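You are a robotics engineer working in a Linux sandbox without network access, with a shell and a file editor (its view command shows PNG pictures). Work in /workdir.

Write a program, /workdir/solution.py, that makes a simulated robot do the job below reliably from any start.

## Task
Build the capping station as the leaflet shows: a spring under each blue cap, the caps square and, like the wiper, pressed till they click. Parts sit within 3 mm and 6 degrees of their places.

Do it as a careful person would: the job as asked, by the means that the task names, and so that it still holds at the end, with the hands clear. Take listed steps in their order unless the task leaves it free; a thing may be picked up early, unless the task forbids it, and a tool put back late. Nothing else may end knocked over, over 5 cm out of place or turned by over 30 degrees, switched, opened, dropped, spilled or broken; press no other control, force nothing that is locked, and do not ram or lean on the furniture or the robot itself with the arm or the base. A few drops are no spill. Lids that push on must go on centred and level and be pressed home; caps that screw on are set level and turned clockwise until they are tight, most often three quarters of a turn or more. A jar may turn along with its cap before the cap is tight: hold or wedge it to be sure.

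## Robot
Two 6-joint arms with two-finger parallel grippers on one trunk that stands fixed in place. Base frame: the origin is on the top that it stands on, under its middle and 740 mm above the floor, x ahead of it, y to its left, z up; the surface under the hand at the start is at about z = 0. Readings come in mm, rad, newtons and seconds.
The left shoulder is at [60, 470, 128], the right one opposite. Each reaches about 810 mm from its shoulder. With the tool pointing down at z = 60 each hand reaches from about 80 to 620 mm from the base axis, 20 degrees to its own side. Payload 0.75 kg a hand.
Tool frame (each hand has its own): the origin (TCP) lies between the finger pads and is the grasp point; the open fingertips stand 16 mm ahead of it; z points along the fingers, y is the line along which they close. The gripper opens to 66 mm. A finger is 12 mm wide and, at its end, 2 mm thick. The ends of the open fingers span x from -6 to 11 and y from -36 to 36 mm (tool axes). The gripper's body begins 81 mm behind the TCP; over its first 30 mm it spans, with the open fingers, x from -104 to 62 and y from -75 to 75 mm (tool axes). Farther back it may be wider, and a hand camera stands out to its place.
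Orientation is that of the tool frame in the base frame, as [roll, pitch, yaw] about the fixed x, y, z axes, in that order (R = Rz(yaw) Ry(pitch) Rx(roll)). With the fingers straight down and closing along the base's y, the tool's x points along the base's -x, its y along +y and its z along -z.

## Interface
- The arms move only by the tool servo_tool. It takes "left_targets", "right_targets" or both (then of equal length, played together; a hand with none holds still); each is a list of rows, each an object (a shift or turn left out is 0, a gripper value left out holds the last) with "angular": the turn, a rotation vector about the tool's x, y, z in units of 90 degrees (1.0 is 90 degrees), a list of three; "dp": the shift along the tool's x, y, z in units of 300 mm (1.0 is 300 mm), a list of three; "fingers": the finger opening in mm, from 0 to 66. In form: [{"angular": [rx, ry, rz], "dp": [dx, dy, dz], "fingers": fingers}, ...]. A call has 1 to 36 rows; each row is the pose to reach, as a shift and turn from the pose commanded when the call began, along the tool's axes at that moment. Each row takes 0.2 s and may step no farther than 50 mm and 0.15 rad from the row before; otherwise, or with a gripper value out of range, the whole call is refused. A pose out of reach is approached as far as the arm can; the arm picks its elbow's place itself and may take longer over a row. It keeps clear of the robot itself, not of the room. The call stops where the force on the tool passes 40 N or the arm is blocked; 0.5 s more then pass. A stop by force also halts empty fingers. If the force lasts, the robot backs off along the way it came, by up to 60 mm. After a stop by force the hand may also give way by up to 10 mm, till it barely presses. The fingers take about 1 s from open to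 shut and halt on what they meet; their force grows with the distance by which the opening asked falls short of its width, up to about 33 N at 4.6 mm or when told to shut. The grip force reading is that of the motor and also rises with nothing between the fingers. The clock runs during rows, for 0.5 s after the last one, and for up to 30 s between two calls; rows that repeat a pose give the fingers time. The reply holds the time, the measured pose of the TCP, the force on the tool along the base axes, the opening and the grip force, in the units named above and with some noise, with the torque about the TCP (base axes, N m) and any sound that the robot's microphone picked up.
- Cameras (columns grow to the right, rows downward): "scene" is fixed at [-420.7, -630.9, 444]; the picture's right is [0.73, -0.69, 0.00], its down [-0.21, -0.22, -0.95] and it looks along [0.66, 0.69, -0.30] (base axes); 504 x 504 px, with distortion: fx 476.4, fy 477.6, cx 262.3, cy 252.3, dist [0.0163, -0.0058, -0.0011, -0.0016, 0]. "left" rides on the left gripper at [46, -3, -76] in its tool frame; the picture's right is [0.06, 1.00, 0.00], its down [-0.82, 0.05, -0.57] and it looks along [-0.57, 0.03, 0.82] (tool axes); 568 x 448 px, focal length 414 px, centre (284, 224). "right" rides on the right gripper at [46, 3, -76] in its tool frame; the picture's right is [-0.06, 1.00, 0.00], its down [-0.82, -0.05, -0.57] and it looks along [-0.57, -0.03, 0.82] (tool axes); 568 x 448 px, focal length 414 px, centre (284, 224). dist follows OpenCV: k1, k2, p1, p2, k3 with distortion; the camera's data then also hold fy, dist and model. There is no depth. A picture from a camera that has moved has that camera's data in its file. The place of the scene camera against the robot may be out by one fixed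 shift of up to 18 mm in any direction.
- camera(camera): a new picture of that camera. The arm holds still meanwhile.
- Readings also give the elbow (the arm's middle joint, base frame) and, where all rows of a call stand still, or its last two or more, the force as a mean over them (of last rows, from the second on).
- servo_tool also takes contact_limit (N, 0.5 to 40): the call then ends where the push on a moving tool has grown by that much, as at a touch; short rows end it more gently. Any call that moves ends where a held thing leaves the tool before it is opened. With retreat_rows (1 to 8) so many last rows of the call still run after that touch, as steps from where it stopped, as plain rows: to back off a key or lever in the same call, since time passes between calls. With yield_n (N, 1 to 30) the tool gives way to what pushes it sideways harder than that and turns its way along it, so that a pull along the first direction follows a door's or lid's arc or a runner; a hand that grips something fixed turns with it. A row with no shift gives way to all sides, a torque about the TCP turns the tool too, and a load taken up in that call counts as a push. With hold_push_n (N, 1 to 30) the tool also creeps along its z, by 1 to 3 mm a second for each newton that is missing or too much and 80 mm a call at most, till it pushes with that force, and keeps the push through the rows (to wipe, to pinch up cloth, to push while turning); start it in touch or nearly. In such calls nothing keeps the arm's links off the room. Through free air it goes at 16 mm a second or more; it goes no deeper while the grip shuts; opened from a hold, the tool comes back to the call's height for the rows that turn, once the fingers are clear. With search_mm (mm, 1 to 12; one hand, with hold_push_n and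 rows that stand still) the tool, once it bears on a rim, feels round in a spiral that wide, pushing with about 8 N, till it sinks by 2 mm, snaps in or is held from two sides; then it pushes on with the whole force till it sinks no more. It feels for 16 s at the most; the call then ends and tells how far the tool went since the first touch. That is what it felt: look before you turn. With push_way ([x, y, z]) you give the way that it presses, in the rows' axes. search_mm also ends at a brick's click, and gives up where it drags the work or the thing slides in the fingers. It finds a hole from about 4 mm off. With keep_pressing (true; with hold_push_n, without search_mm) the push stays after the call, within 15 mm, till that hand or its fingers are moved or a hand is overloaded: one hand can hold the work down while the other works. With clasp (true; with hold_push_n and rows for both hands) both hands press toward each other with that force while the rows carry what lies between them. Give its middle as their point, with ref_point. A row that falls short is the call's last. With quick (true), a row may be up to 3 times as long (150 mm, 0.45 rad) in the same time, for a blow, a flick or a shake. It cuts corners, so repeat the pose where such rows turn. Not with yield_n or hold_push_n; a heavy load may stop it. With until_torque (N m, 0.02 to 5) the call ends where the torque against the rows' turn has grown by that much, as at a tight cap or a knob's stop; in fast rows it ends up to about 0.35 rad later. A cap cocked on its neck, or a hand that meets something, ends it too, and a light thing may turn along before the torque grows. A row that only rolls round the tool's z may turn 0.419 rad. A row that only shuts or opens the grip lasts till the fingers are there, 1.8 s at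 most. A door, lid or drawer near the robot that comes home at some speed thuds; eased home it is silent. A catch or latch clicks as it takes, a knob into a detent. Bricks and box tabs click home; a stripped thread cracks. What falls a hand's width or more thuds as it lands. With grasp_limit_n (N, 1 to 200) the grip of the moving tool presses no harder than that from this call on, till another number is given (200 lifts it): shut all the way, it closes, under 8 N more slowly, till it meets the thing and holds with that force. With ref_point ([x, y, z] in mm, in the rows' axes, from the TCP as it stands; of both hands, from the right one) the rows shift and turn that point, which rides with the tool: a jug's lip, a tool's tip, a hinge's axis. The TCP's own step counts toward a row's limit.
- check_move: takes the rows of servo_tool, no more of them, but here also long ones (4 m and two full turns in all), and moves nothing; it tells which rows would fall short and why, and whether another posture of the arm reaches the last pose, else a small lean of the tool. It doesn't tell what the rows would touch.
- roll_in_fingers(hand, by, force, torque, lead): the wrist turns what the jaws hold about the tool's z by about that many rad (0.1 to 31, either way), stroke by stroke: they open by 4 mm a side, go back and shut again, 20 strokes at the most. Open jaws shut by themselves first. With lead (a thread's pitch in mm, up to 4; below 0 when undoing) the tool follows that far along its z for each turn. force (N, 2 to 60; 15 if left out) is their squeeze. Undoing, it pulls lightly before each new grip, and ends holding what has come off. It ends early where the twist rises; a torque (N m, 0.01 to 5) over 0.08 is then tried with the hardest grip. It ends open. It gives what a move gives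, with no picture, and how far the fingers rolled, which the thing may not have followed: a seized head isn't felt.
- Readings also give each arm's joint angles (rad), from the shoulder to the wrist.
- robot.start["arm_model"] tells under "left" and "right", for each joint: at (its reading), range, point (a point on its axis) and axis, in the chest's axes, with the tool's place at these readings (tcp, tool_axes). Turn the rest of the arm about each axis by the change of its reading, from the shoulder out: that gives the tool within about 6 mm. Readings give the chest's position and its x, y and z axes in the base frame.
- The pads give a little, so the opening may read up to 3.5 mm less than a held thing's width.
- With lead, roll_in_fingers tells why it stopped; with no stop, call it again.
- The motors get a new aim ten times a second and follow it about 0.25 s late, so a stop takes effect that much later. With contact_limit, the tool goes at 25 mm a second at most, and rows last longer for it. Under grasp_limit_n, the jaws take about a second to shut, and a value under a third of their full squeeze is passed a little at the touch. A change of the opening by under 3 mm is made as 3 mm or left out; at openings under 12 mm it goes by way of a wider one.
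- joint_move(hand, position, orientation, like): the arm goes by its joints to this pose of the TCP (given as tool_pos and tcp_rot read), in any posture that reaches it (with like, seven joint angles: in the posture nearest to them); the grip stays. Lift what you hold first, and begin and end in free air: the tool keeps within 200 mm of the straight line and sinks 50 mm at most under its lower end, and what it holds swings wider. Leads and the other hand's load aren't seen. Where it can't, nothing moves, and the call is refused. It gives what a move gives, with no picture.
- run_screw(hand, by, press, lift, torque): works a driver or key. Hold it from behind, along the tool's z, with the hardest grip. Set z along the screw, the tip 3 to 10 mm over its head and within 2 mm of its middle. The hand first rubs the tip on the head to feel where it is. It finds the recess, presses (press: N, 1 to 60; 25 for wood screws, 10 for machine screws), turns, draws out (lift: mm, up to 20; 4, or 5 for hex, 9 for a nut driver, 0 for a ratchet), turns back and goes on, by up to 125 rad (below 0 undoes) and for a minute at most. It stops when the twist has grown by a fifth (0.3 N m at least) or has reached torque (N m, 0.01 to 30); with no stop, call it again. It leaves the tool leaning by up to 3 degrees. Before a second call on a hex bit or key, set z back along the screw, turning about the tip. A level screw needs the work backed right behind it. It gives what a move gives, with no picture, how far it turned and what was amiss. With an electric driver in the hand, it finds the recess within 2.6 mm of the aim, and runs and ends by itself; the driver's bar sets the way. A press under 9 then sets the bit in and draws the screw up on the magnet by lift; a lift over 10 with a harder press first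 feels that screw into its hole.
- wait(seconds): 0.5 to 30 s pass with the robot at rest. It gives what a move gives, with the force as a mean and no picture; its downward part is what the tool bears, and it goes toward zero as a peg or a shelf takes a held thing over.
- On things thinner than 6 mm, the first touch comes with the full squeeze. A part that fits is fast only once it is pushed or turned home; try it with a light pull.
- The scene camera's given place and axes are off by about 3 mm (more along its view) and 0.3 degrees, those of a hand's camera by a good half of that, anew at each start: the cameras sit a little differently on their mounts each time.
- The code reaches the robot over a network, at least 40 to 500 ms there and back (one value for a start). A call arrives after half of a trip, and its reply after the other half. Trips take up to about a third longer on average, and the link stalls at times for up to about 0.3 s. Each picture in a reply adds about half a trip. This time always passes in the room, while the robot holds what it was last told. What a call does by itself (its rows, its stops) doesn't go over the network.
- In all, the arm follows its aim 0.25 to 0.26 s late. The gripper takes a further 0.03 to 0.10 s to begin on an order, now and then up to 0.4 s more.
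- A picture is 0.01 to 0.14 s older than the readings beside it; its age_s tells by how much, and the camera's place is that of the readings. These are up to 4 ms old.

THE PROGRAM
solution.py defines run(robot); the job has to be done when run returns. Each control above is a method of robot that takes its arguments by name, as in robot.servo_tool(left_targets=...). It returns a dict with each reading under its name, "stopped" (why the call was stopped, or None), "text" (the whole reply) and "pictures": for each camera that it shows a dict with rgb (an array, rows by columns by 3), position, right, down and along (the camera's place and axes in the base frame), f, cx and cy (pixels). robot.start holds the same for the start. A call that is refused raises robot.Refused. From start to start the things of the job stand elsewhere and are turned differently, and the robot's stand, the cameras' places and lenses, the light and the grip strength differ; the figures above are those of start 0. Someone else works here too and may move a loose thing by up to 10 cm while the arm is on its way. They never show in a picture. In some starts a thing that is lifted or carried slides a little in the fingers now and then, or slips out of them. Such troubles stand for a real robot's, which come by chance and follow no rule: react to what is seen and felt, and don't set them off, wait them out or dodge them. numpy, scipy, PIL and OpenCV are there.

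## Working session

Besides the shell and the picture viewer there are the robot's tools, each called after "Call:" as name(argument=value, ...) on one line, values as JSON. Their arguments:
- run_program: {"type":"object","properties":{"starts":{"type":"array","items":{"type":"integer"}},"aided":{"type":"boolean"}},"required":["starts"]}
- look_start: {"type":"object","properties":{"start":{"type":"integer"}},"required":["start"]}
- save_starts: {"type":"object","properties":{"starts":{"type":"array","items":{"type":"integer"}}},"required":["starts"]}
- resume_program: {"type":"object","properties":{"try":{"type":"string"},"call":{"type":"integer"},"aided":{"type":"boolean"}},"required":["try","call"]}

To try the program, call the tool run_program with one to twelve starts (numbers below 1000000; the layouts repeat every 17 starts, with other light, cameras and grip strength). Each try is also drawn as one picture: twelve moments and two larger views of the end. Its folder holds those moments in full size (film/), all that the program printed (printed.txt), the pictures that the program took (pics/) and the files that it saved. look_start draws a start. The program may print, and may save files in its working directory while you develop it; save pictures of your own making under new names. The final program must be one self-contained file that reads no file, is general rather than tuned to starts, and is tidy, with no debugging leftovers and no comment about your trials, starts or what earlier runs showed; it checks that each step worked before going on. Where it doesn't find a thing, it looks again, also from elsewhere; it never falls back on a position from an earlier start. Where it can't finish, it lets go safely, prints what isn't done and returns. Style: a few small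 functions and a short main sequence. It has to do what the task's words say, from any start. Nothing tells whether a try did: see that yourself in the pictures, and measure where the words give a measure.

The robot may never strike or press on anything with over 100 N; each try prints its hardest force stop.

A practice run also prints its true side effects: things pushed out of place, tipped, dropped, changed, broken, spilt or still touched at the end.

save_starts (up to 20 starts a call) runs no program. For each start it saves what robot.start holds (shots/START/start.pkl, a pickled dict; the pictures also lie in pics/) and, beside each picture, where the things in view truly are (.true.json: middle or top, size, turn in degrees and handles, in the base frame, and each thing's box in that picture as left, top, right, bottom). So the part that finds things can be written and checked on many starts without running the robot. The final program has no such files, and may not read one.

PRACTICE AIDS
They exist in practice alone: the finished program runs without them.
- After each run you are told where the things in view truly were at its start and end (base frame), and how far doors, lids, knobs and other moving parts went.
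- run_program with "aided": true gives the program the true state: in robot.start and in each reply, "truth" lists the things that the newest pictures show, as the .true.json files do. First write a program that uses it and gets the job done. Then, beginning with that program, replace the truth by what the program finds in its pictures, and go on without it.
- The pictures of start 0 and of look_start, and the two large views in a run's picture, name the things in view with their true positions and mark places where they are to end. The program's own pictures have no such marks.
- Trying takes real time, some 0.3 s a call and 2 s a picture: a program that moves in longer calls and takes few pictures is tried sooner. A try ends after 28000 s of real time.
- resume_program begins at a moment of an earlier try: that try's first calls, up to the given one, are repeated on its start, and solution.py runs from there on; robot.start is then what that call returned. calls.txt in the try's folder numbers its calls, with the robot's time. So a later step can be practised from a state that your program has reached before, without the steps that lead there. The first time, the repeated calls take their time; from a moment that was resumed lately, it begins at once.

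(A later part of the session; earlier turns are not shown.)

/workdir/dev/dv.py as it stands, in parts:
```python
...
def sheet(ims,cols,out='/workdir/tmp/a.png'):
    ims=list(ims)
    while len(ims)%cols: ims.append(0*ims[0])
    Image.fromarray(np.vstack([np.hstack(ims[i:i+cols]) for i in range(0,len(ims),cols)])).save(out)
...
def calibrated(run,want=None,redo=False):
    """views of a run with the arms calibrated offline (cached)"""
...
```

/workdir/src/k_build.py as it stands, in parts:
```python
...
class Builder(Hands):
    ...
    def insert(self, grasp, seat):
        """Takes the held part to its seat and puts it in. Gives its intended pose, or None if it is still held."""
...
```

```bash
cd /workdir && cat src/j_handling.py src/k_build.py
```

```text
# ---------------------------------------------------------------- taking parts and putting them down

PINCH = np.array([3.3, 0, 12.0])  # where the fingers bear on a part, in the tool frame
FINGERTIP = np.array([(8.5, 0, 17.3), (-2, 0, 17.3), (11, 0, 5), (-6, 0, 5)])
RELEASE = 7                       # by how much the fingers open to let go
AXES = dict(x=0, y=1, z=2)
Grasp = collections.namedtuple("Grasp", "cost arm part grip width opening")
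Rest = collections.namedtuple("Rest", "cost tool")


def pinching(point, heading, tilt):
    """The tool pose that pinches this point, leaning about the line along which the fingers close."""
    return pose(point, (0, 0, heading)) @ about_y(tilt) @ DOWN @ pose(-PINCH)


def slid(grip, move):
    """A grip changed by a twist about the pinch."""
    return pose(PINCH) @ untwist(move) @ pose(-PINCH) @ grip


def strain(arm, *tools):
    """How awkward the poses are for the arm: infinite where one is out of reach."""
    joints = np.array([arm.solve(tool) for tool in tools])
    if not reachable(joints):
        return np.inf
    room = np.minimum(joints - JOINT_LOW, JOINT_HIGH - joints).min(0)
    return 10 * np.maximum(0.25 - room, 0).sum() + 2 * max(1.1 - joints[0, 2], 0) + 0.1 * abs(joints[0, 5])


def cheapest(options, count=1):
    return sorted(options, key=lambda option: option.cost)[:count]


class Hands(Cell):
    """Picks, carries and sets down."""

    def gap(self, arm, tools, openings, part):
        """The least clearance of the hand at these poses."""
        return min(self.room.clearance(arm, arm.solve(tool), opening, but=part) for tool in tools for opening in openings)

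    def grasps(self, arm, part, tilts):
        """The ways in which the hand can take the part as it lies."""
        kind, tried = part.kind, []
        middle, floor = apply(part.pose, (0, 0, kind.height)), apply(part.pose, part.shape.corners)[:, 2].min()
        for turn, (axis, width), sign, tilt in itertools.product(kind.turns, kind.widths.items(), (1, -1), tilts):
            dx, dy, dz = sign * (part.pose @ turn)[:3, AXES[axis]]
            tool = pinching(middle, np.arctan2(-dx, dy), deg(tilt))
            tool = shift(z=max(0, floor + 1.5 - apply(tool, FINGERTIP)[:, 2].min())) @ tool
            if abs(dz) > 0.14 or any(np.allclose(tool, other, atol=0.02) for other in tried):
                continue
            tried.append(tool)
            approach = [tool @ shift(z=-back) for back in (0, 15, 45)]
            cost = strain(arm, *approach, shift(z=30) @ tool) + abs(tilt) / 15
            for spare in (18, 11, 6) if cost < np.inf else ():
                gap = self.gap(arm, approach, [width + spare], part)
                if gap > 0.8:
                    yield Grasp(cost + (18 - spare) / 4 + 2 / gap, arm, part, inv(tool) @ part.pose, width, width + spare)
                    break

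    def placing(self, grasp, tool):
        """What it costs to come down to this pose, let go and leave upward."""
        way = [shift(z=up) @ tool for up in (0, 12, 42)]
        cost = strain(grasp.arm, *way)
        if cost < np.inf:
            gap = self.gap(grasp.arm, way, [grasp.width, grasp.width + RELEASE], grasp.part)
            cost += 3 / gap if gap > 0.5 else np.inf
        return Rest(cost, tool)

    def see(self, arm, part):
        """Looks at a part that should lie under the hand, and notes its pose."""
        view, others, up = arm.look(), self.room.things(but=part), abs(part.pose[2, :3])
        found, match = locate(part.shape, [part.pose], [view], 25, np.r_[3 - 2.3 * up, 0.005 + 0.1 * up], others)
        print("   see", part.kind.name, round(match, 2), twist(inv(part.pose) @ found) * (1, 1, 1, 57, 57, 57))
        if match < 0.55:
            self.room.parts.remove(part)
            raise Trouble(f"the {part.kind.name} is not where it was")
        part.pose = found

    def pick(self, grasp):
        arm, part = grasp.arm, grasp.part
        back = shift(z=apply(grasp.grip, part.shape.corners)[:, 2].min() - 17.3 - 6)
        self.move(arm, arm.solve(part.pose @ inv(grasp.grip) @ shift(z=-20) @ back), grasp.opening)
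        self.see(arm, part)
        for _ in range(2):
            arm.settle(part.pose @ inv(grasp.grip) @ back, PINCH, 0.8)
            self.see(arm, part)
            if norm((part.pose @ inv(grasp.grip) @ back - arm.now)[:3, 3]) < 2:
                break
        arm.glide(part.pose @ inv(grasp.grip), 1.5)
        miss = twist(pose(-PINCH) @ inv(arm.now) @ part.pose @ inv(grasp.grip) @ pose(PINCH))
        print("   at grasp", miss * (1, 1, 1, 57, 57, 57))
        arm.fingers(0, part.kind.squeeze)
        print("   opening", arm.opening)
        if not -5 < arm.opening - grasp.width < 2:
            arm.fingers(grasp.opening)
            raise Trouble(f"the fingers missed the {part.kind.name}")
        arm.held, part.grip = part, slid(grasp.grip, miss * (1, 0, 1, 0, 1, part.kind.round))
        arm.glide(shift(z=30) @ arm.now, 4)

    def regard(self, view):
        """Notes how the held part sits in the fingers."""
        part = view.arm.held
        found, match = fit(part.shape, view.tool @ part.grip, [view], (0.8, 0.8, 0.6, 0.02, 0.02, 0.02), (8, 4, 3))
        print("   in hand", round(match, 2), twist(pose(-PINCH) @ inv(view.tool) @ found @ inv(part.grip) @ pose(PINCH)) * (1, 1, 1, 57, 57, 57))
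        part.pose, part.grip = found, inv(view.tool) @ found

    def let_go(self, grasp):
        arm, part = grasp.arm, grasp.part
        arm.relax()
        part.pose = arm.now @ part.grip
        arm.fingers(grasp.width + RELEASE)
        arm.held = None
        arm.glide(shift(z=42) @ arm.now, 2.5)

    def free_spots(self, part):
        """Places on the table with room for the part and the fingers, those best for both arms first."""
        spots = np.array([(x, y, 5.0) for x in range(60, 460, 15) for y in range(-330, 331, 15)])
        size = norm(np.ptp(part.shape.corners, axis=0)[:2]) / 2
        spare = np.min([thing.distance(spots) for thing in self.room.things(but=part)], axis=0) - size
        far = np.max([norm(spots - arm.shoulder, axis=1) for arm in self.arms], axis=0)
        costs = np.maximum(far - 520, 0) / 25 + np.maximum(45 - spare, 0) / 8
        chosen = []
        for k in np.argsort(costs):
            if spare[k] > 14 and len(chosen) < 8 and all(norm(spots[k] - spot) > 40 for _, spot in chosen):
                chosen.append((costs[k], spots[k]))
        return chosen

    def rests(self, grasp, grip, spots):
        """The ways to put the part down on a free spot, as nearly upright as the hand can turn it."""
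        found = []
        for axis, sign in itertools.product(range(3), (1, -1)):
            ux, uy, uz = sign * grip[:3, axis]
            tilt, toppled = np.arctan2(ux, -uz), 1 - sign * (axis == 2)
            if abs(uy) > 0.5 or abs(tilt) > deg(58):
                continue
            for (cost, spot), heading, ease in itertools.product(spots, np.arange(12) * np.pi / 6, (0, 9)):
                tool = pinching(spot, heading, tilt - np.sign(tilt) * deg(ease))
                tool = pose(spot * (1, 1, 0) - apply(tool @ grip, grasp.part.shape.corners.mean(0)) * (1, 1, 0)) @ tool
                tool = shift(z=-apply(tool @ grip, grasp.part.shape.corners)[:, 2].min()) @ tool
                found.append(Rest(cost + 30 * toppled + ease / 3, tool))
        found = cheapest([Rest(r.cost + strain(grasp.arm, r.tool), r) for r in found], 40)
        return [Rest(r.cost + self.placing(grasp, r.tool).cost, r.tool) for cost, r in found if cost < np.inf]

    def set_aside(self, grasp):
        """Puts the held part down where it is easier to take."""
        arm, part = grasp.arm, grasp.part
        for rest in cheapest(self.rests(grasp, part.grip, self.free_spots(part))):
            if rest.cost < np.inf:
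                self.move(arm, arm.solve(shift(z=20) @ rest.tool))
                arm.glide(shift(z=-1) @ rest.tool, 1.5)
                self.let_go(grasp)
                part.pose = rested(part.shape, part.pose)
                return
        raise Trouble(f"no place to put the {part.kind.name} down")

    def plan_relay(self, parts):
        """The best grasp by which to take one of the parts to a better place."""
        plans = []
        for part in parts:
            spots = self.free_spots(part)
            for arm, tilt in itertools.product(self.arms, (0, -15, 15, -30, 30, -40, 40, -48, 48)):
                for grasp in cheapest(self.grasps(arm, part, [tilt]), 2):
                    plans += [grasp._replace(cost=grasp.cost + rest.cost)
                              for rest in cheapest(self.rests(grasp, grasp.grip, spots))]
        return next((plan for plan in cheapest(plans) if plan.cost < np.inf), None)

    def recover(self, grasp):
        """Frees the hand after a mishap."""
        arm, part = grasp.arm, grasp.part
        arm.relax()
        if arm.held and arm.opening < grasp.width - 6:
            part.pose, arm.held = arm.now @ part.grip, None
            self.room.parts.remove(part)
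        if not arm.held:
            arm.fingers(grasp.width + RELEASE)
        if self.room.clearance(arm, arm.joints, arm.opening, part.outline(part.grip) if arm.held else None, arm.held) < 20:
            arm.glide(shift(z=35) @ arm.now, 3)
        if arm.held:
            self.set_aside(grasp)


# ---------------------------------------------------------------- building the station

class Builder(Hands):
    """Fits the parts to the station."""

    def __init__(self, robot):
        super().__init__(robot)
        self.to_do = list(STEPS)

    def seatings(self, grasp, grip, seat):
        """The ways in which the part, held so, can go on its seat."""
        tools = [self.room.plate.pose @ seat @ turn @ inv(grip) for turn in grasp.part.kind.turns]
        return [rest for rest in (self.placing(grasp, tool) for tool in tools) if rest.cost < np.inf]

    def plan_seating(self, parts, seat):
        """The best grasp that takes one of the parts straight to the seat."""
        for tilts in ((0,), (-15, 15)):
            plans = [grasp._replace(cost=grasp.cost + rest.cost)
                     for part in parts if part.pose[2, 2] > 0.9 for arm in self.arms
                     for grasp in cheapest(self.grasps(arm, part, tilts), 4)
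                     for rest in self.seatings(grasp, grasp.grip, seat)]
            if plans:
                return cheapest(plans)[0]
        return None

    def station_in(self, view, part):
        """The station's pose as this view shows it."""
        station = self.room.plate
        found, match = fit(station.shape, station.pose, [view], (0.6, 0.6, 0.5, 0.002, 0.002, 0.003), (5, 3), [part])
        print("   station", round(match, 2), twist(inv(station.pose) @ found) * (1, 1, 1, 57, 57, 57))
        return found if match > 0.4 else station.pose

    def lower(self, arm, goal):
        """Lowers the held part from just over its seat till it rests. Gives its height above the goal."""
        part, target = arm.held, arm.held.kind.depth + 2.5
        while True:
            step = 2.5 if target > part.kind.depth - 4 else 4.5
            target = max(target - step, -2.5)
            arm.glide(shift(z=target) @ goal @ inv(part.grip), step / 7)
            height = (arm.now @ part.grip - goal)[2, 3]
            print("   down", round(target, 1), twist(inv(goal) @ arm.now @ part.grip) * (1, 1, 1, 57, 57, 57), arm.force, "click" in arm.text)
            if height - target > 2 or target == -2.5:
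                return height

    def press_home(self, arm, goal):
        """Presses the held part straight down, harder and harder, till it clicks."""
        part = arm.held
        for force in range(8, 33, 4):
            arm.press(part.grip[:3, 3], force)
            print("   press", force, twist(inv(goal) @ arm.now @ part.grip) * (1, 1, 1, 57, 57, 57), arm.force, [l for l in arm.text.split("\n") if "click" in l])
            if "click" in arm.text:
                return True
        return False

    def insert(self, grasp, seat):
        """Takes the held part to its seat and puts it in. Gives its intended pose, or None if it is still held."""
        arm, part, kind = grasp.arm, grasp.part, grasp.part.kind
        for _ in range(3):
            rests = cheapest(self.seatings(grasp, part.grip, seat))
            if not rests:
                break
            self.move(arm, arm.solve(shift(z=kind.depth + 18) @ rests[0].tool))
            view = arm.look()
            self.regard(view)
            goal = self.station_in(view, part) @ seat
            turn = yaw_of(inv(goal) @ part.pose)
            turn = about_z(turn if kind.round else np.pi * round(turn / np.pi))
            arm.settle(shift(z=kind.depth + 2.5) @ goal @ turn @ inv(part.grip), part.grip[:3, 3], 0.35)
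            height = self.lower(arm, goal @ turn)
            arm.look()
            if height < 1.5 or kind.clicks and height < kind.depth - 2:
                if kind.clicks:
                    self.press_home(arm, goal @ turn)
                self.let_go(grasp)
                return self.room.plate.pose @ seat @ turn
            arm.glide(shift(z=kind.depth + 18) @ goal @ turn @ inv(part.grip), 2)
        return None

    def seated(self, arm, part, goal):
        """Looks whether the part sits in its place."""
        arm.fingers(66)
        view = arm.look()
        part.pose = goal
        goal = self.station_in(view, part) @ inv(self.room.plate.pose) @ goal
        found, match = fit(part.shape, goal, [view], (0.7, 0.7, 3, 0.05, 0.05, 0.1), (12, 6, 3), [self.room.plate])
        print("   check", round(match, 2), twist(inv(goal) @ found) * (1, 1, 1, 57, 57, 57))
        return True

    def advance(self, grasp, seat):
        """Takes the part to its seat, or without one to a free spot. Tells whether it is now built in."""
        self.pick(grasp)
        goal = None if seat is None else self.insert(grasp, seat)
        if goal is None:
            self.set_aside(grasp)
        elif self.seated(grasp.arm, grasp.part, goal):
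            self.room.parts.remove(grasp.part)
            self.room.plate = joined(self.room.plate, grasp.part)
            self.to_do.pop(0)
            return True
        return False

    def in_the_way(self):
        """The loose parts that stand on the bare plate."""
        return [part for part in self.room.parts if len(self.to_do) == len(STEPS) and part.kind is not GEAR
                and self.room.plate.distance(apply(part.pose, part.shape.corners)).min() < 2 < part.pose[2, 3]]

    def install(self, kind, seat):
        for _ in range(12):
            parts = [part for part in self.room.parts if part.kind is kind]
            direct = None if self.in_the_way() else self.plan_seating(parts, seat)
            grasp = direct or self.plan_relay(self.in_the_way() or parts)
            if not grasp:
                raise Trouble(f"no way to take the {kind.name}")
            print("   plan", grasp.part.kind.name, bool(direct), grasp.arm.hand, grasp.part.pose[:3, 3], grasp.width, grasp.opening, round(grasp.cost, 1), round(np.degrees(np.arccos(-(grasp.part.pose @ inv(grasp.grip))[2, 2].clip(-1, 1)))))
            try:
                if self.advance(grasp, seat if direct else None):
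                    return
            except Trouble as trouble:
                print("Trying again:", trouble)
                self.recover(grasp)
            self.look_for(grasp.part.kind, sum(k is grasp.part.kind for k, _ in self.to_do), grasp.part.pose[:3, 3])
        raise Trouble(f"the {kind.name} could not be fitted")
```

```bash
cd /workdir && cat dev/log.py dev/aid.py dev/exp10.py dev/dv.py dev/rd.py dev/p.sh dev/mk.sh; cat tmp/t22.py; ls runs start0 shots 2>/dev/null | head -120
```

```text
import pickle, time
class Logged:
    """Development wrapper: records each call and reply."""
    def __init__(s, robot, name='log.pkl'):
        s._r=robot; s.Refused=robot.Refused; s.start=robot.start; s._f=open(name,'wb'); s._n=0; s.tag=None
        s._put('start',{},robot.start)
    def _put(s,name,kw,rep):
        rep=dict(rep); rep['pictures']={c:{k:v for k,v in p.items() if k!='rgb'} for c,p in rep.get('pictures',{}).items()}
        pickle.dump(dict(n=s._n,name=name,kw=kw,rep=rep,tag=s.tag),s._f); s._f.flush(); s._n+=1
    def note(s,**kw):
        pickle.dump(dict(n=s._n,name='note',kw=kw,rep={'pictures':{}},tag=s.tag),s._f); s._f.flush()
    def __getattr__(s,name):
        fn=getattr(s._r,name)
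        def call(**kw):
            rep=fn(**kw); s._last=rep; s._put(name,kw,rep); return rep
        return call
KN={'lift gear':GEAR,'waste ink pad':PAD,'spittoon funnel':FUNNEL,'nozzle wiper':WIPER,'cap sled':SLED,'cap spring':SPRING,'nozzle cap':CAP}
def aided_setup(robot,cls):
    """survey + calibration, or the state saved by an earlier run when resuming"""
    import os
    np.set_printoptions(precision=2,suppress=True,linewidth=200)
    c=cls(robot); truth={}
    class Spy:
        def __getattr__(s,n): return getattr(robot,n)
        def camera(s,**kw):
            r=robot.camera(**kw)
            for t in r.get('truth',[]): truth[t['name'],tuple(np.round(np.array(t['centre'])/15))]=t
            return r
    for a in c.arms: a.robot=Spy()
    robot.tag='survey'
    for a in c.arms: c.first_look(a)
    for t in truth.values():
        P=pose([*t['centre'][:2],t['foot_top_z'][0]],(0,0,deg(t['yaw'])))
        if 'leaf' in t['name']: c.room.fixtures+=[Thing(Shape([prism([(-97,0),(97,0),(44,265)],-210,210)]),P@about_z(np.pi/2)@pose(turn=(np.pi/2,0,0))),Thing(Shape([box((100,2000),0,900)]),shift(t['centre'][0]+150))]
        elif 'strip' in t['name']: c.room.fixtures.append(Thing(STRIP,P@about_z(np.pi/2)))
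        else: c.room.parts.append(Part(KN[t['name']],P@about_z(np.pi/2)))
    c.room.fixtures.append(Thing(Shape([box((3000,100),0,900)]),shift(0,625)))
    robot.tag='plate'
    for a in c.arms: c.calibrate(a)
    return c
def run(robot):
    import time
    robot=Logged(robot); c=aided_setup(robot,Builder); t0=time.time()
    def detect(view,kinds):
        out=[]
        for t in robot._last.get('truth',[]):
            if KN.get(t['name']) in kinds:
                P=pose([*t['centre'][:2],t['foot_top_z'][0]],(0,0,deg(t['yaw']+90)))
                if all(norm(p.pose[:2,3]-P[:2,3])>10 for p in c.room.parts) and all(norm(apply(c.room.plate.pose,s[:3,3])-P[:3,3])>5 for k,s in STEPS[:len(STEPS)-len(c.to_do)]):
                    print('   found',t['name'],t['centre'],t['tilt'])
                    if t['tilt']>10: raise Trouble('toppled')
                    out.append(Part(KN[t['name']],P))
        return out
    c.detect=detect
    for kind,seat in STEPS:
        robot.tag=kind.name; print('=====',kind.name,robot._n,round(time.time()-t0))
        try: c.install(kind,seat)
        except Trouble as e: print('TROUBLE',e); break
        goal=c.room.plate.pose@seat
        print('   truth',[(t['centre'],t['yaw'],t['tilt'],t['foot_top_z']) for t in robot._last.get('truth',[]) if KN.get(t['name']) is kind and norm(t['centre'][:2]-goal[:2,3])<14],goal[:3,3])
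    robot.tag='end'
    for a in c.arms:
        if not a.held: list(c.looks(a,[(apply(c.room.plate.pose,(12,-20,30)),h,t,d) for h,t,d in((0,0,200),(90,15,180),(-90,15,180))]))
    for i in range(25): print('.')
"""dev helpers: load src as one module, rebuild views from logs, draw."""
import sys,glob,types,numpy as np,cv2,pickle
sys.path.insert(0,'/workdir/dev'); import rd
from PIL import Image
np.set_printoptions(precision=2,suppress=True,linewidth=200)
S=types.ModuleType('S'); sys.modules['S']=S
for f in sorted(glob.glob('/workdir/src/*.py')): exec(compile(open(f).read(),f,'exec'),S.__dict__)
globals().update({k:v for k,v in S.__dict__.items() if not k.startswith('__')})
def views(run,want=None,arms=None):
    L=rd.load(run); st=L[0]['rep']; arms=arms or {h:S.Kinematics(st,h) for h in('left','right')}; out=[]; last=st
    for e in L[1:]:
        if 'clock' in e['rep']: last=e['rep']
        for cam,p in e['rep']['pictures'].items():
            if cam=='scene' or 'file' not in p or (want and not want(e)): continue
            a=arms[cam]; a.joints=a.backward(S.reading(last,cam)); a.opening=last[cam+'_opening']
            v=S.View(a,rd.rgb(p)); v.tag=e['tag']; v.truth=e['rep'].get('truth'); v.file=p['file']; v.n=e['n']; out.append(v)
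    return arms,out
def draw(view,items,s=3,crop=None,others=(),flip=True,gamma=.7,text=None):
    im=cv2.resize((255*(view.rgb/255.)**gamma).astype(np.uint8),None,fx=s,fy=s,interpolation=cv2.INTER_CUBIC); c=None
    for k,(shape,place) in enumerate(items):
        P,uv,nrm=S.visible_edges(view,shape,place,others if k==0 else [])
        if c is None: c=view.pixels(S.apply(place,shape.corners.mean(0))[None])[0]
        for p,n in zip(uv,nrm):
            t=n[::-1]*(1,-1)*.8; a=((p+.5-t)*s-.5)*16; b=((p+.5+t)*s-.5)*16
            cv2.line(im,tuple(a.astype(int)),tuple(b.astype(int)),[(0,255,0),(255,0,255),(0,255,255),(255,255,0)][k%4],1,cv2.LINE_AA,4)
    if crop:
        c=(c*s).astype(int); x0=int(np.clip(c[0]-crop//2,0,im.shape[1]-crop)); y0=int(np.clip(c[1]-crop//2,0,im.shape[0]-crop)); im=im[y0:y0+crop,x0:x0+crop]
    im=np.ascontiguousarray(im[::-1,::-1] if flip else im)
    if text: cv2.putText(im,text,(3,14),0,.45,(255,255,0),1,cv2.LINE_AA)
    return im
def sheet(ims,cols,out='/workdir/tmp/a.png'):
    ims=list(ims)
    while len(ims)%cols: ims.append(0*ims[0])
    Image.fromarray(np.vstack([np.hstack(ims[i:i+cols]) for i in range(0,len(ims),cols)])).save(out)
def true_pose(t): 
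    return S.pose([*t['centre'][:2],t['foot_top_z'][0]],(0,0,np.radians(t.get('yaw',t.get('turn',t.get('yaw_deg',0))))))
def calibrated(run,want=None,redo=False):
    """views of a run with the arms calibrated offline (cached)"""
    import os
    arms,V=views(run); f=f'/workdir/tmp/cal_{run}.pkl'
    if redo or not os.path.exists(f):
        c=S.Cell.__new__(S.Cell); c.arms=list(arms.values()); c.room=S.Room(c.arms); c.calibration=S.Calibration(c.arms)
        for a in c.arms:
            c.sweep=lambda arm,e=0:[v for v in V if v.tag=='survey' and v.arm is arm]; a.opening=c.sweep(a,0)[0].opening; c.first_look(a)
        c.sight_plate([v for v in V if v.tag=='plate'])
        pickle.dump(dict(plate=c.calibration.plate,sight=[(a.hand,q,m) for a,q,m in c.calibration.sightings],**{h:{k:getattr(a,k) for k in('base','offsets','mount','given_mount','tint')} for h,a in arms.items()}),open(f,'wb'))
    K=pickle.load(open(f,'rb'))
    for h,a in arms.items(): a.__dict__.update(K[h])
    return arms,[v for v in V if not want or want(v)],K
RUNS=['010_start17']+[f'011_start{s}' for s in(18,20,24,27,29,31)]
def truth_of(v):
    """the truth entry that a close-up was aimed at (None if it was moved)"""
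    for t in v.truth:
        if t['name']==v.tag[0] and list(t['centre'])==list(v.tag[1]): return t
KN={'lift gear':S.GEAR,'waste ink pad':S.PAD,'spittoon funnel':S.FUNNEL,'nozzle wiper':S.WIPER,'cap sled':S.SLED,'cap spring':S.SPRING,'nozzle cap':S.CAP}
SH={**{k:v.shape for k,v in KN.items()},'peg strip':S.STRIP}
def scatter(x,y,c=None,title='',size=(270,200),xr=None,yr=None):
    w,h=size; im=np.full((h,w,3),255,np.uint8); x=np.asarray(x,float); y=np.asarray(y,float); xr=xr or (x.min(),x.max()+1e-9); yr=yr or (y.min(),y.max()+1e-9)
    X=lambda v:int(25+(v-xr[0])/(xr[1]-xr[0])*(w-32)); Y=lambda v:int(h-16-(v-yr[0])/(yr[1]-yr[0])*(h-34))
    for v in np.linspace(*yr,5): cv2.line(im,(25,Y(v)),(w,Y(v)),(215,)*3); cv2.putText(im,f'{v:.3g}',(0,Y(v)+3),0,.3,(0,0,0))
    for v in np.linspace(*xr,5): cv2.line(im,(X(v),14),(X(v),h-14),(215,)*3); cv2.putText(im,f'{v:.3g}',(X(v)-14,h-3),0,.3,(0,0,0))
    for i in range(len(x)):
        col=(0,0,0) if c is None else c[i] if np.ndim(c[i]) else (int(128+127*c[i]),int(200*(1-abs(c[i]))),int(128-127*c[i])); cv2.circle(im,(X(x[i]),Y(y[i])),2,tuple(map(int,col)),-1)
    cv2.putText(im,title,(30,11),0,.4,(0,0,0)); return im
import pickle, glob, numpy as np, re
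from PIL import Image
def load(run):
    """entries of a run's log; each picture gets 'file'."""
    d=run if '/' in run else glob.glob(f'/workdir/runs/{run}*')[0]
    out=[]
    with open(d+'/log.pkl','rb') as f:
        while True:
            try: out.append(pickle.load(f))
            except Exception: break
    for cam in ('left','right','scene'):
        files=sorted(glob.glob(f'{d}/pics/*_{cam}.png'),key=lambda s:int(s.split('/')[-1].split('_')[0]))
        ps=[e['rep']['pictures'][cam] for e in out if cam in e['rep']['pictures']]
        if len(ps)!=len(files): files=files[len(files)-len(ps):] if len(files)>len(ps) and not CUT else files
        for p,f in zip(ps,files): p['file']=f
    return out
CUT=True
def shots(run):
    """(tag, cam, picture, last readings, truth)"""
    res=[]; last=None
    for e in load(run):
        if 'clock' in e['rep']: last=e['rep']
        for cam,p in e['rep']['pictures'].items():
            if 'file' in p: res.append(dict(tag=e['tag'],cam=cam,pic=p,last=last,truth=e['rep'].get('truth'),n=e['n']))
    return res
def rgb(p): return np.array(Image.open(p['file']).convert('RGB'))
#!/bin/bash
# printed output of a run without the long reply texts
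grep -vE '^(left_|right_|chest |left joints|right joints)' /workdir/runs/$1*/printed.txt | cut -c1-${2:-220}
#!/bin/bash
# mk.sh files... -> solution.py
cd /workdir; cat "$@" > solution.py; python -m py_compile solution.py && wc -l solution.py
# offline planning check from truth of all layouts
import sys,time,glob,json; sys.path.insert(0,'/workdir/dev')
from dv import *
arms,V,K=calibrated('010_start17')
def cell():
    c=Builder.__new__(Builder); c.arms=list(arms.values()); c.room=Room(c.arms); c.room.plate=Thing(PLATE,K['plate']); truth={}
    for v in V:
        if v.tag=='survey':
            for t in v.truth: truth[t['name'],tuple(np.round(np.array(t['centre'])/15))]=t
    for t in truth.values():
        P=pose([*t['centre'][:2],t['foot_top_z'][0]],(0,0,deg(t['yaw'])))
        if 'leaf' in t['name']: c.room.fixtures+=[Thing(Shape([prism([(-97,0),(97,0),(44,265)],-210,210)]),P@about_z(np.pi/2)@pose(turn=(np.pi/2,0,0))),Thing(Shape([box((100,2000),0,900)]),shift(t['centre'][0]+150))]
        elif 'strip' in t['name']: c.room.fixtures.append(Thing(STRIP,P@about_z(np.pi/2)))
        else: c.room.parts.append(Part(KN[t['name']],P@about_z(np.pi/2)))
    return c
for run in RUNS[:int(sys.argv[1])]:
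  arms,V,K=calibrated(run); c=cell(); print(run,K['plate'][:2,3])
  for kind,seat in STEPS:
    for k in range(3):
        t0=time.time(); parts=[p for p in c.room.parts if p.kind is kind]; d=c.plan_seating(parts,seat); g=d or c.plan_relay(parts)
        if not g: print('  NO PLAN',kind.name,[p.pose[:3,3] for p in parts]); break
        tool=g.part.pose@inv(g.grip); s=f'  {kind.name} {bool(d)} {g.arm.hand} {g.part.pose[:3,3]} w{g.width} o{g.opening} c{g.cost:.1f} tilt{np.degrees(np.arccos(-tool[2,2].clip(-1,1))):.0f} {time.time()-t0:.1f}s'
        if not d or g.cost>4 or len(sys.argv)>2: print(s)
        if d:
            g.part.pose=c.room.plate.pose@seat; c.room.parts.remove(g.part); c.room.plate=joined(c.room.plate,g.part); break
        r=cheapest(c.rests(g,g.grip,c.free_spots(g.part)))[0]; g.part.pose=rested(kind.shape,r.tool@g.grip)
runs:
002_start1
003_start0
004_start0
005_start0
006_start0
008_start0
009_start0
010_start17
011_start18
011_start20
011_start24
011_start27
011_start29
011_start31
012_start17
013_start17
014_start0
015_start0
016_start0
016_start2
016_start3
016_start7
017_start0
018_start0
018_start3

shots:
0
1
10
11
12
13
14
15
16
2
3
4
5
6
7
8
9

start0:
pics
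```

```bash
cd /workdir && ls runs/016_start0 runs/016_start0/film | head -40; ls runs/016_start0/pics | wc -l; ls tmp | head -100; cat tmp/mont.py
```

```text
runs/016_start0:
calls.txt
film
film.png
log.pkl
pics
printed.txt
solution.py

runs/016_start0/film:
00_0s.png
01_47s.png
02_104s.png
03_155s.png
04_264s.png
05_415s.png
06_651s.png
07_870s.png
08_1087s.png
09_1275s.png
10_1573s.png
11_1854s.png
240
a.png
b.png
cal0.py
cal_010_start17.pkl
cal_011_start18.pkl
cal_011_start20.pkl
cal_011_start24.pkl
cal_011_start27.pkl
cal_011_start29.pkl
cal_011_start31.pkl
closeups.pkl
crops.py
lefts0.png
lefts1.png
list.py
log.pkl
mock.py
mont.py
oldcal
plate.pkl
scenes0.png
scenes1.png
scenes2.png
st.py
t1.py
t10.py
t11.py
t12.py
t13.py
t14.py
t15.py
t16.py
t17.py
t18.py
t19.py
t2.py
t20.py
t21.py
t22.py
t23.py
t24.py
t3.py
t4.py
t5.py
t6.py
t7.py
t8.py
t9.py
truecams.pkl
import sys
from PIL import Image, ImageDraw
# usage: mont.py out cols scale rot files...
out,cols,scale,rot=sys.argv[1],int(sys.argv[2]),float(sys.argv[3]),int(sys.argv[4])
fs=sys.argv[5:]
ims=[]
for f in fs:
    im=Image.open(f).convert('RGB')
    if rot: im=im.rotate(rot)
    im=im.resize((int(im.width*scale),int(im.height*scale)),Image.BICUBIC)
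    ImageDraw.Draw(im).text((3,3),f.split('/')[-1],fill=(255,255,0))
    ims.append(im)
w=max(i.width for i in ims);h=max(i.height for i in ims)
rows=(len(ims)+cols-1)//cols
W=Image.new('RGB',(w*cols,h*rows))
for k,i in enumerate(ims): W.paste(i,(w*(k%cols),h*(k//cols)))
W.save(out)
```

View /workdir/start0/pics/000_scene.png

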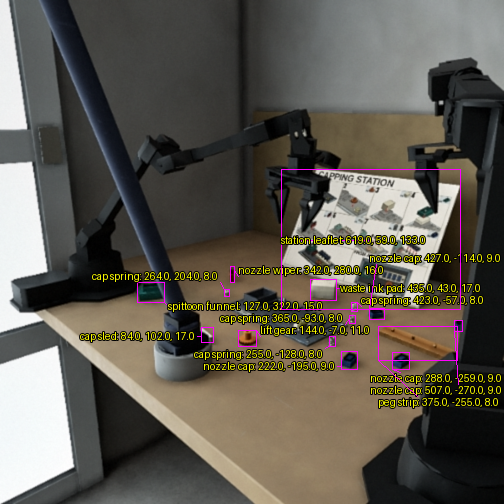

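```bash
cd /workdir && ls runs/016_start0/pics | grep -v json | tail -8; python tmp/mont.py tmp/a.png 3 1 180 $(ls runs/016_start0/pics/*.png | sort -V | tail -6); dev/p.sh 016_start7 160 | grep -v settle | head -60
```

```text
611_right.png
623_right.png
626_left.png
628_left.png
631_left.png
635_right.png
638_right.png
641_right.png
===== gear 67 0
   plan gear True right [ 383. -100.    0.] 15 33 1.0 0
   see gear 0.42 [ 7.47  5.9  -0.17 -0.02  0.02 -1.12]
Trying again: the gear is not where it was
   found lift gear [383.0, -100.0, 11.0] 0
   plan gear True right [ 383. -100.    0.] 15 33 1.0 0
   see gear 0.4 [ 7.24  5.69 -0.01  0.02  0.02 -0.9 ]
Trying again: the gear is not where it was
   found lift gear [383.0, -100.0, 11.0] 0
   plan gear True right [ 383. -100.    0.] 15 33 1.0 0
   see gear 0.4 [ 7.57  5.93 -0.03 -0.02  0.01 -0.11]
Trying again: the gear is not where it was
   found lift gear [383.0, -100.0, 11.0] 0
   plan gear True right [ 383. -100.    0.] 15 33 1.0 0
   see gear 0.44 [ 7.53  5.87 -0.17  0.    0.01 -0.62]
Trying again: the gear is not where it was
   found lift gear [383.0, -100.0, 11.0] 0
   plan gear True right [ 383. -100.    0.] 15 33 1.0 0
   see gear 0.39 [ 7.33  5.59 -0.17  0.    0.01  0.41]
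Trying again: the gear is not where it was
   found lift gear [383.0, -100.0, 11.0] 0
   plan gear True right [ 383. -100.    0.] 15 33 1.0 0
   see gear 0.44 [ 7.32  5.54 -0.32 -0.04 -0.    2.71]
Trying again: the gear is not where it was
   found lift gear [383.0, -100.0, 11.0] 0
   plan gear True right [ 383. -100.    0.] 15 33 1.0 0
   see gear 0.9 [ 7.8   6.4   0.11 -0.06 -0.01  2.72]
   see gear 0.99 [ 0.38  0.1  -0.23 -0.    0.02  0.06]
   at grasp [-0.66 -0.26 -0.58  0.05 -0.52 -0.14]
   opening 13.3
   in hand 0.92 [ 0.62 -0.1  -0.13 -0.28 -0.19  0.95]
   station 0.82 [ 0.11 -0.13 -0.    0.04 -0.03 -0.06]
   down 19.0 [-0.24  0.78 19.35  0.14  0.09 -0.04] [-0.9 -3.6  0.2] False
   down 16.5 [ 0.03  0.2  16.69 -0.03 -0.08 -0.04] [-0.4 -1.1  0.5] False
   down 14.0 [ 0.21  0.84 14.82  0.03  0.01 -0.06] [0.1 0.3 1.6] False
   down 9.5 [ 0.23  0.7   9.7  -0.07  0.05  0.02] [1.3 0.2 0.8] False
   down 5.0 [ 0.07  0.5   5.9  -0.07  0.04 -0.02] [-0.3  0.6  0.7] False
   down 0.5 [ 0.25  0.14  1.31  0.02 -0.03 -0.07] [-0.1  0.1  0.8] False
   down -2.5 [ 0.07  0.44 -0.89  0.02 -0.04  0.09] [1.3 1.6 6.1] False
   station 0.78 [ 0.39  0.33 -0.14  0.03 -0.03 -0.02]
   check 0.98 [-0.41 -0.14 -0.34  0.16  0.   -0.94]
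   truth [([249.0, -19.0, 21.0], -95.0, 0, [10.0, 32.0])] [255.88 -13.61  10.  ]
===== pad 130 118
   plan pad True left [133. 317.   0.] 40 58 3.2 15
   see pad 0.97 [-2.68  4.18  0.91  0.02 -0.    0.22]
   see pad 0.96 [-0.35  0.   -0.26  0.02  0.02 -0.11]
   at grasp [ 0.68 -0.99 -0.15 -0.06  0.03 -0.22]
   opening 36.1
   in hand 0.58 [-1.06 -1.23 -0.73 -0.61  0.63 -0.1 ]
   station 0.88 [-0.15 -0.12 -0.37 -0.04  0.   -0.  ]
   down 18.5 [-0.87  1.26 17.33  0.34  0.35 -0.06] [-1.8  2.8 -0.1] False
   down 16.0 [-0.73  0.48 16.82  0.11  0.24  0.1 ] [ 3.4 -2.9  0.3] False
   down 13.5 [-0.73  0.31 12.31  0.2   0.3   0.21] [-0.3  0.7  0.9] False
   down 9.0 [-0.63  0.56  8.61  0.3   0.37  0.26] [-0.5 -0.1  1.4] False
   down 4.5 [-0.44  0.3   4.82  0.4   0.33  0.2 ] [0.3 0.5 1.6] False
   down 0.0 [-0.09 -0.05  0.11  0.38  0.28  0.33] [ 3.1 -1.8  3.7] False
   down -2.5 [ 0.13 -0.01 -0.    0.05  0.05  0.51] [ 2.7 -3.5  2.1] False
   station 0.85 [-0.31 -0.28 -0.03 -0.02 -0.03  0.02]
   check 0.95 [ 0.02  0.28  0.26 -0.6  -0.25 -0.  ]
   truth [([285.0, 107.0, 27.0], -90.0, 0, [10.0, 44.0])] [290.57 112.76  10.  ]
```

View /workdir/tmp/a.png

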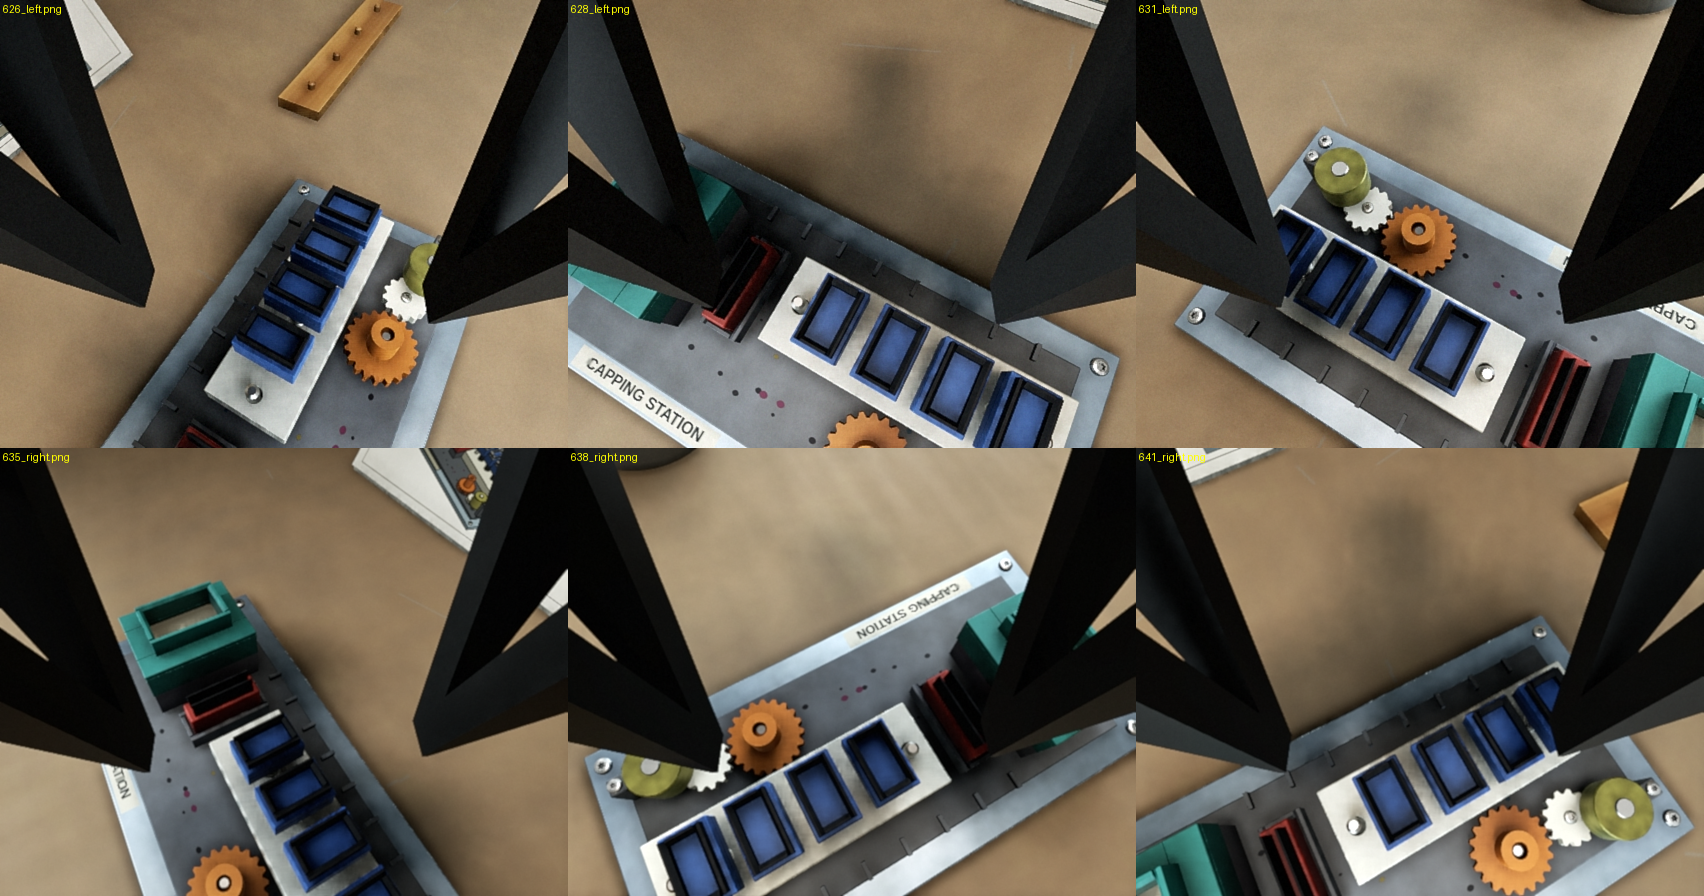

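```bash
cd /workdir && cat > tmp/t25.py <<'E'
import sys; sys.path.insert(0,'/workdir/dev')
from dv import *
arms,V,K=calibrated(sys.argv[1],lambda v:v.tag=='survey')
ims=[cv2.resize(v.rgb[::-1,::-1],None,fx=.7,fy=.7,interpolation=cv2.INTER_AREA) for v in V]
sheet(ims,5)
E
python tmp/t25.py 011_start31
```

```text
(no output)
```

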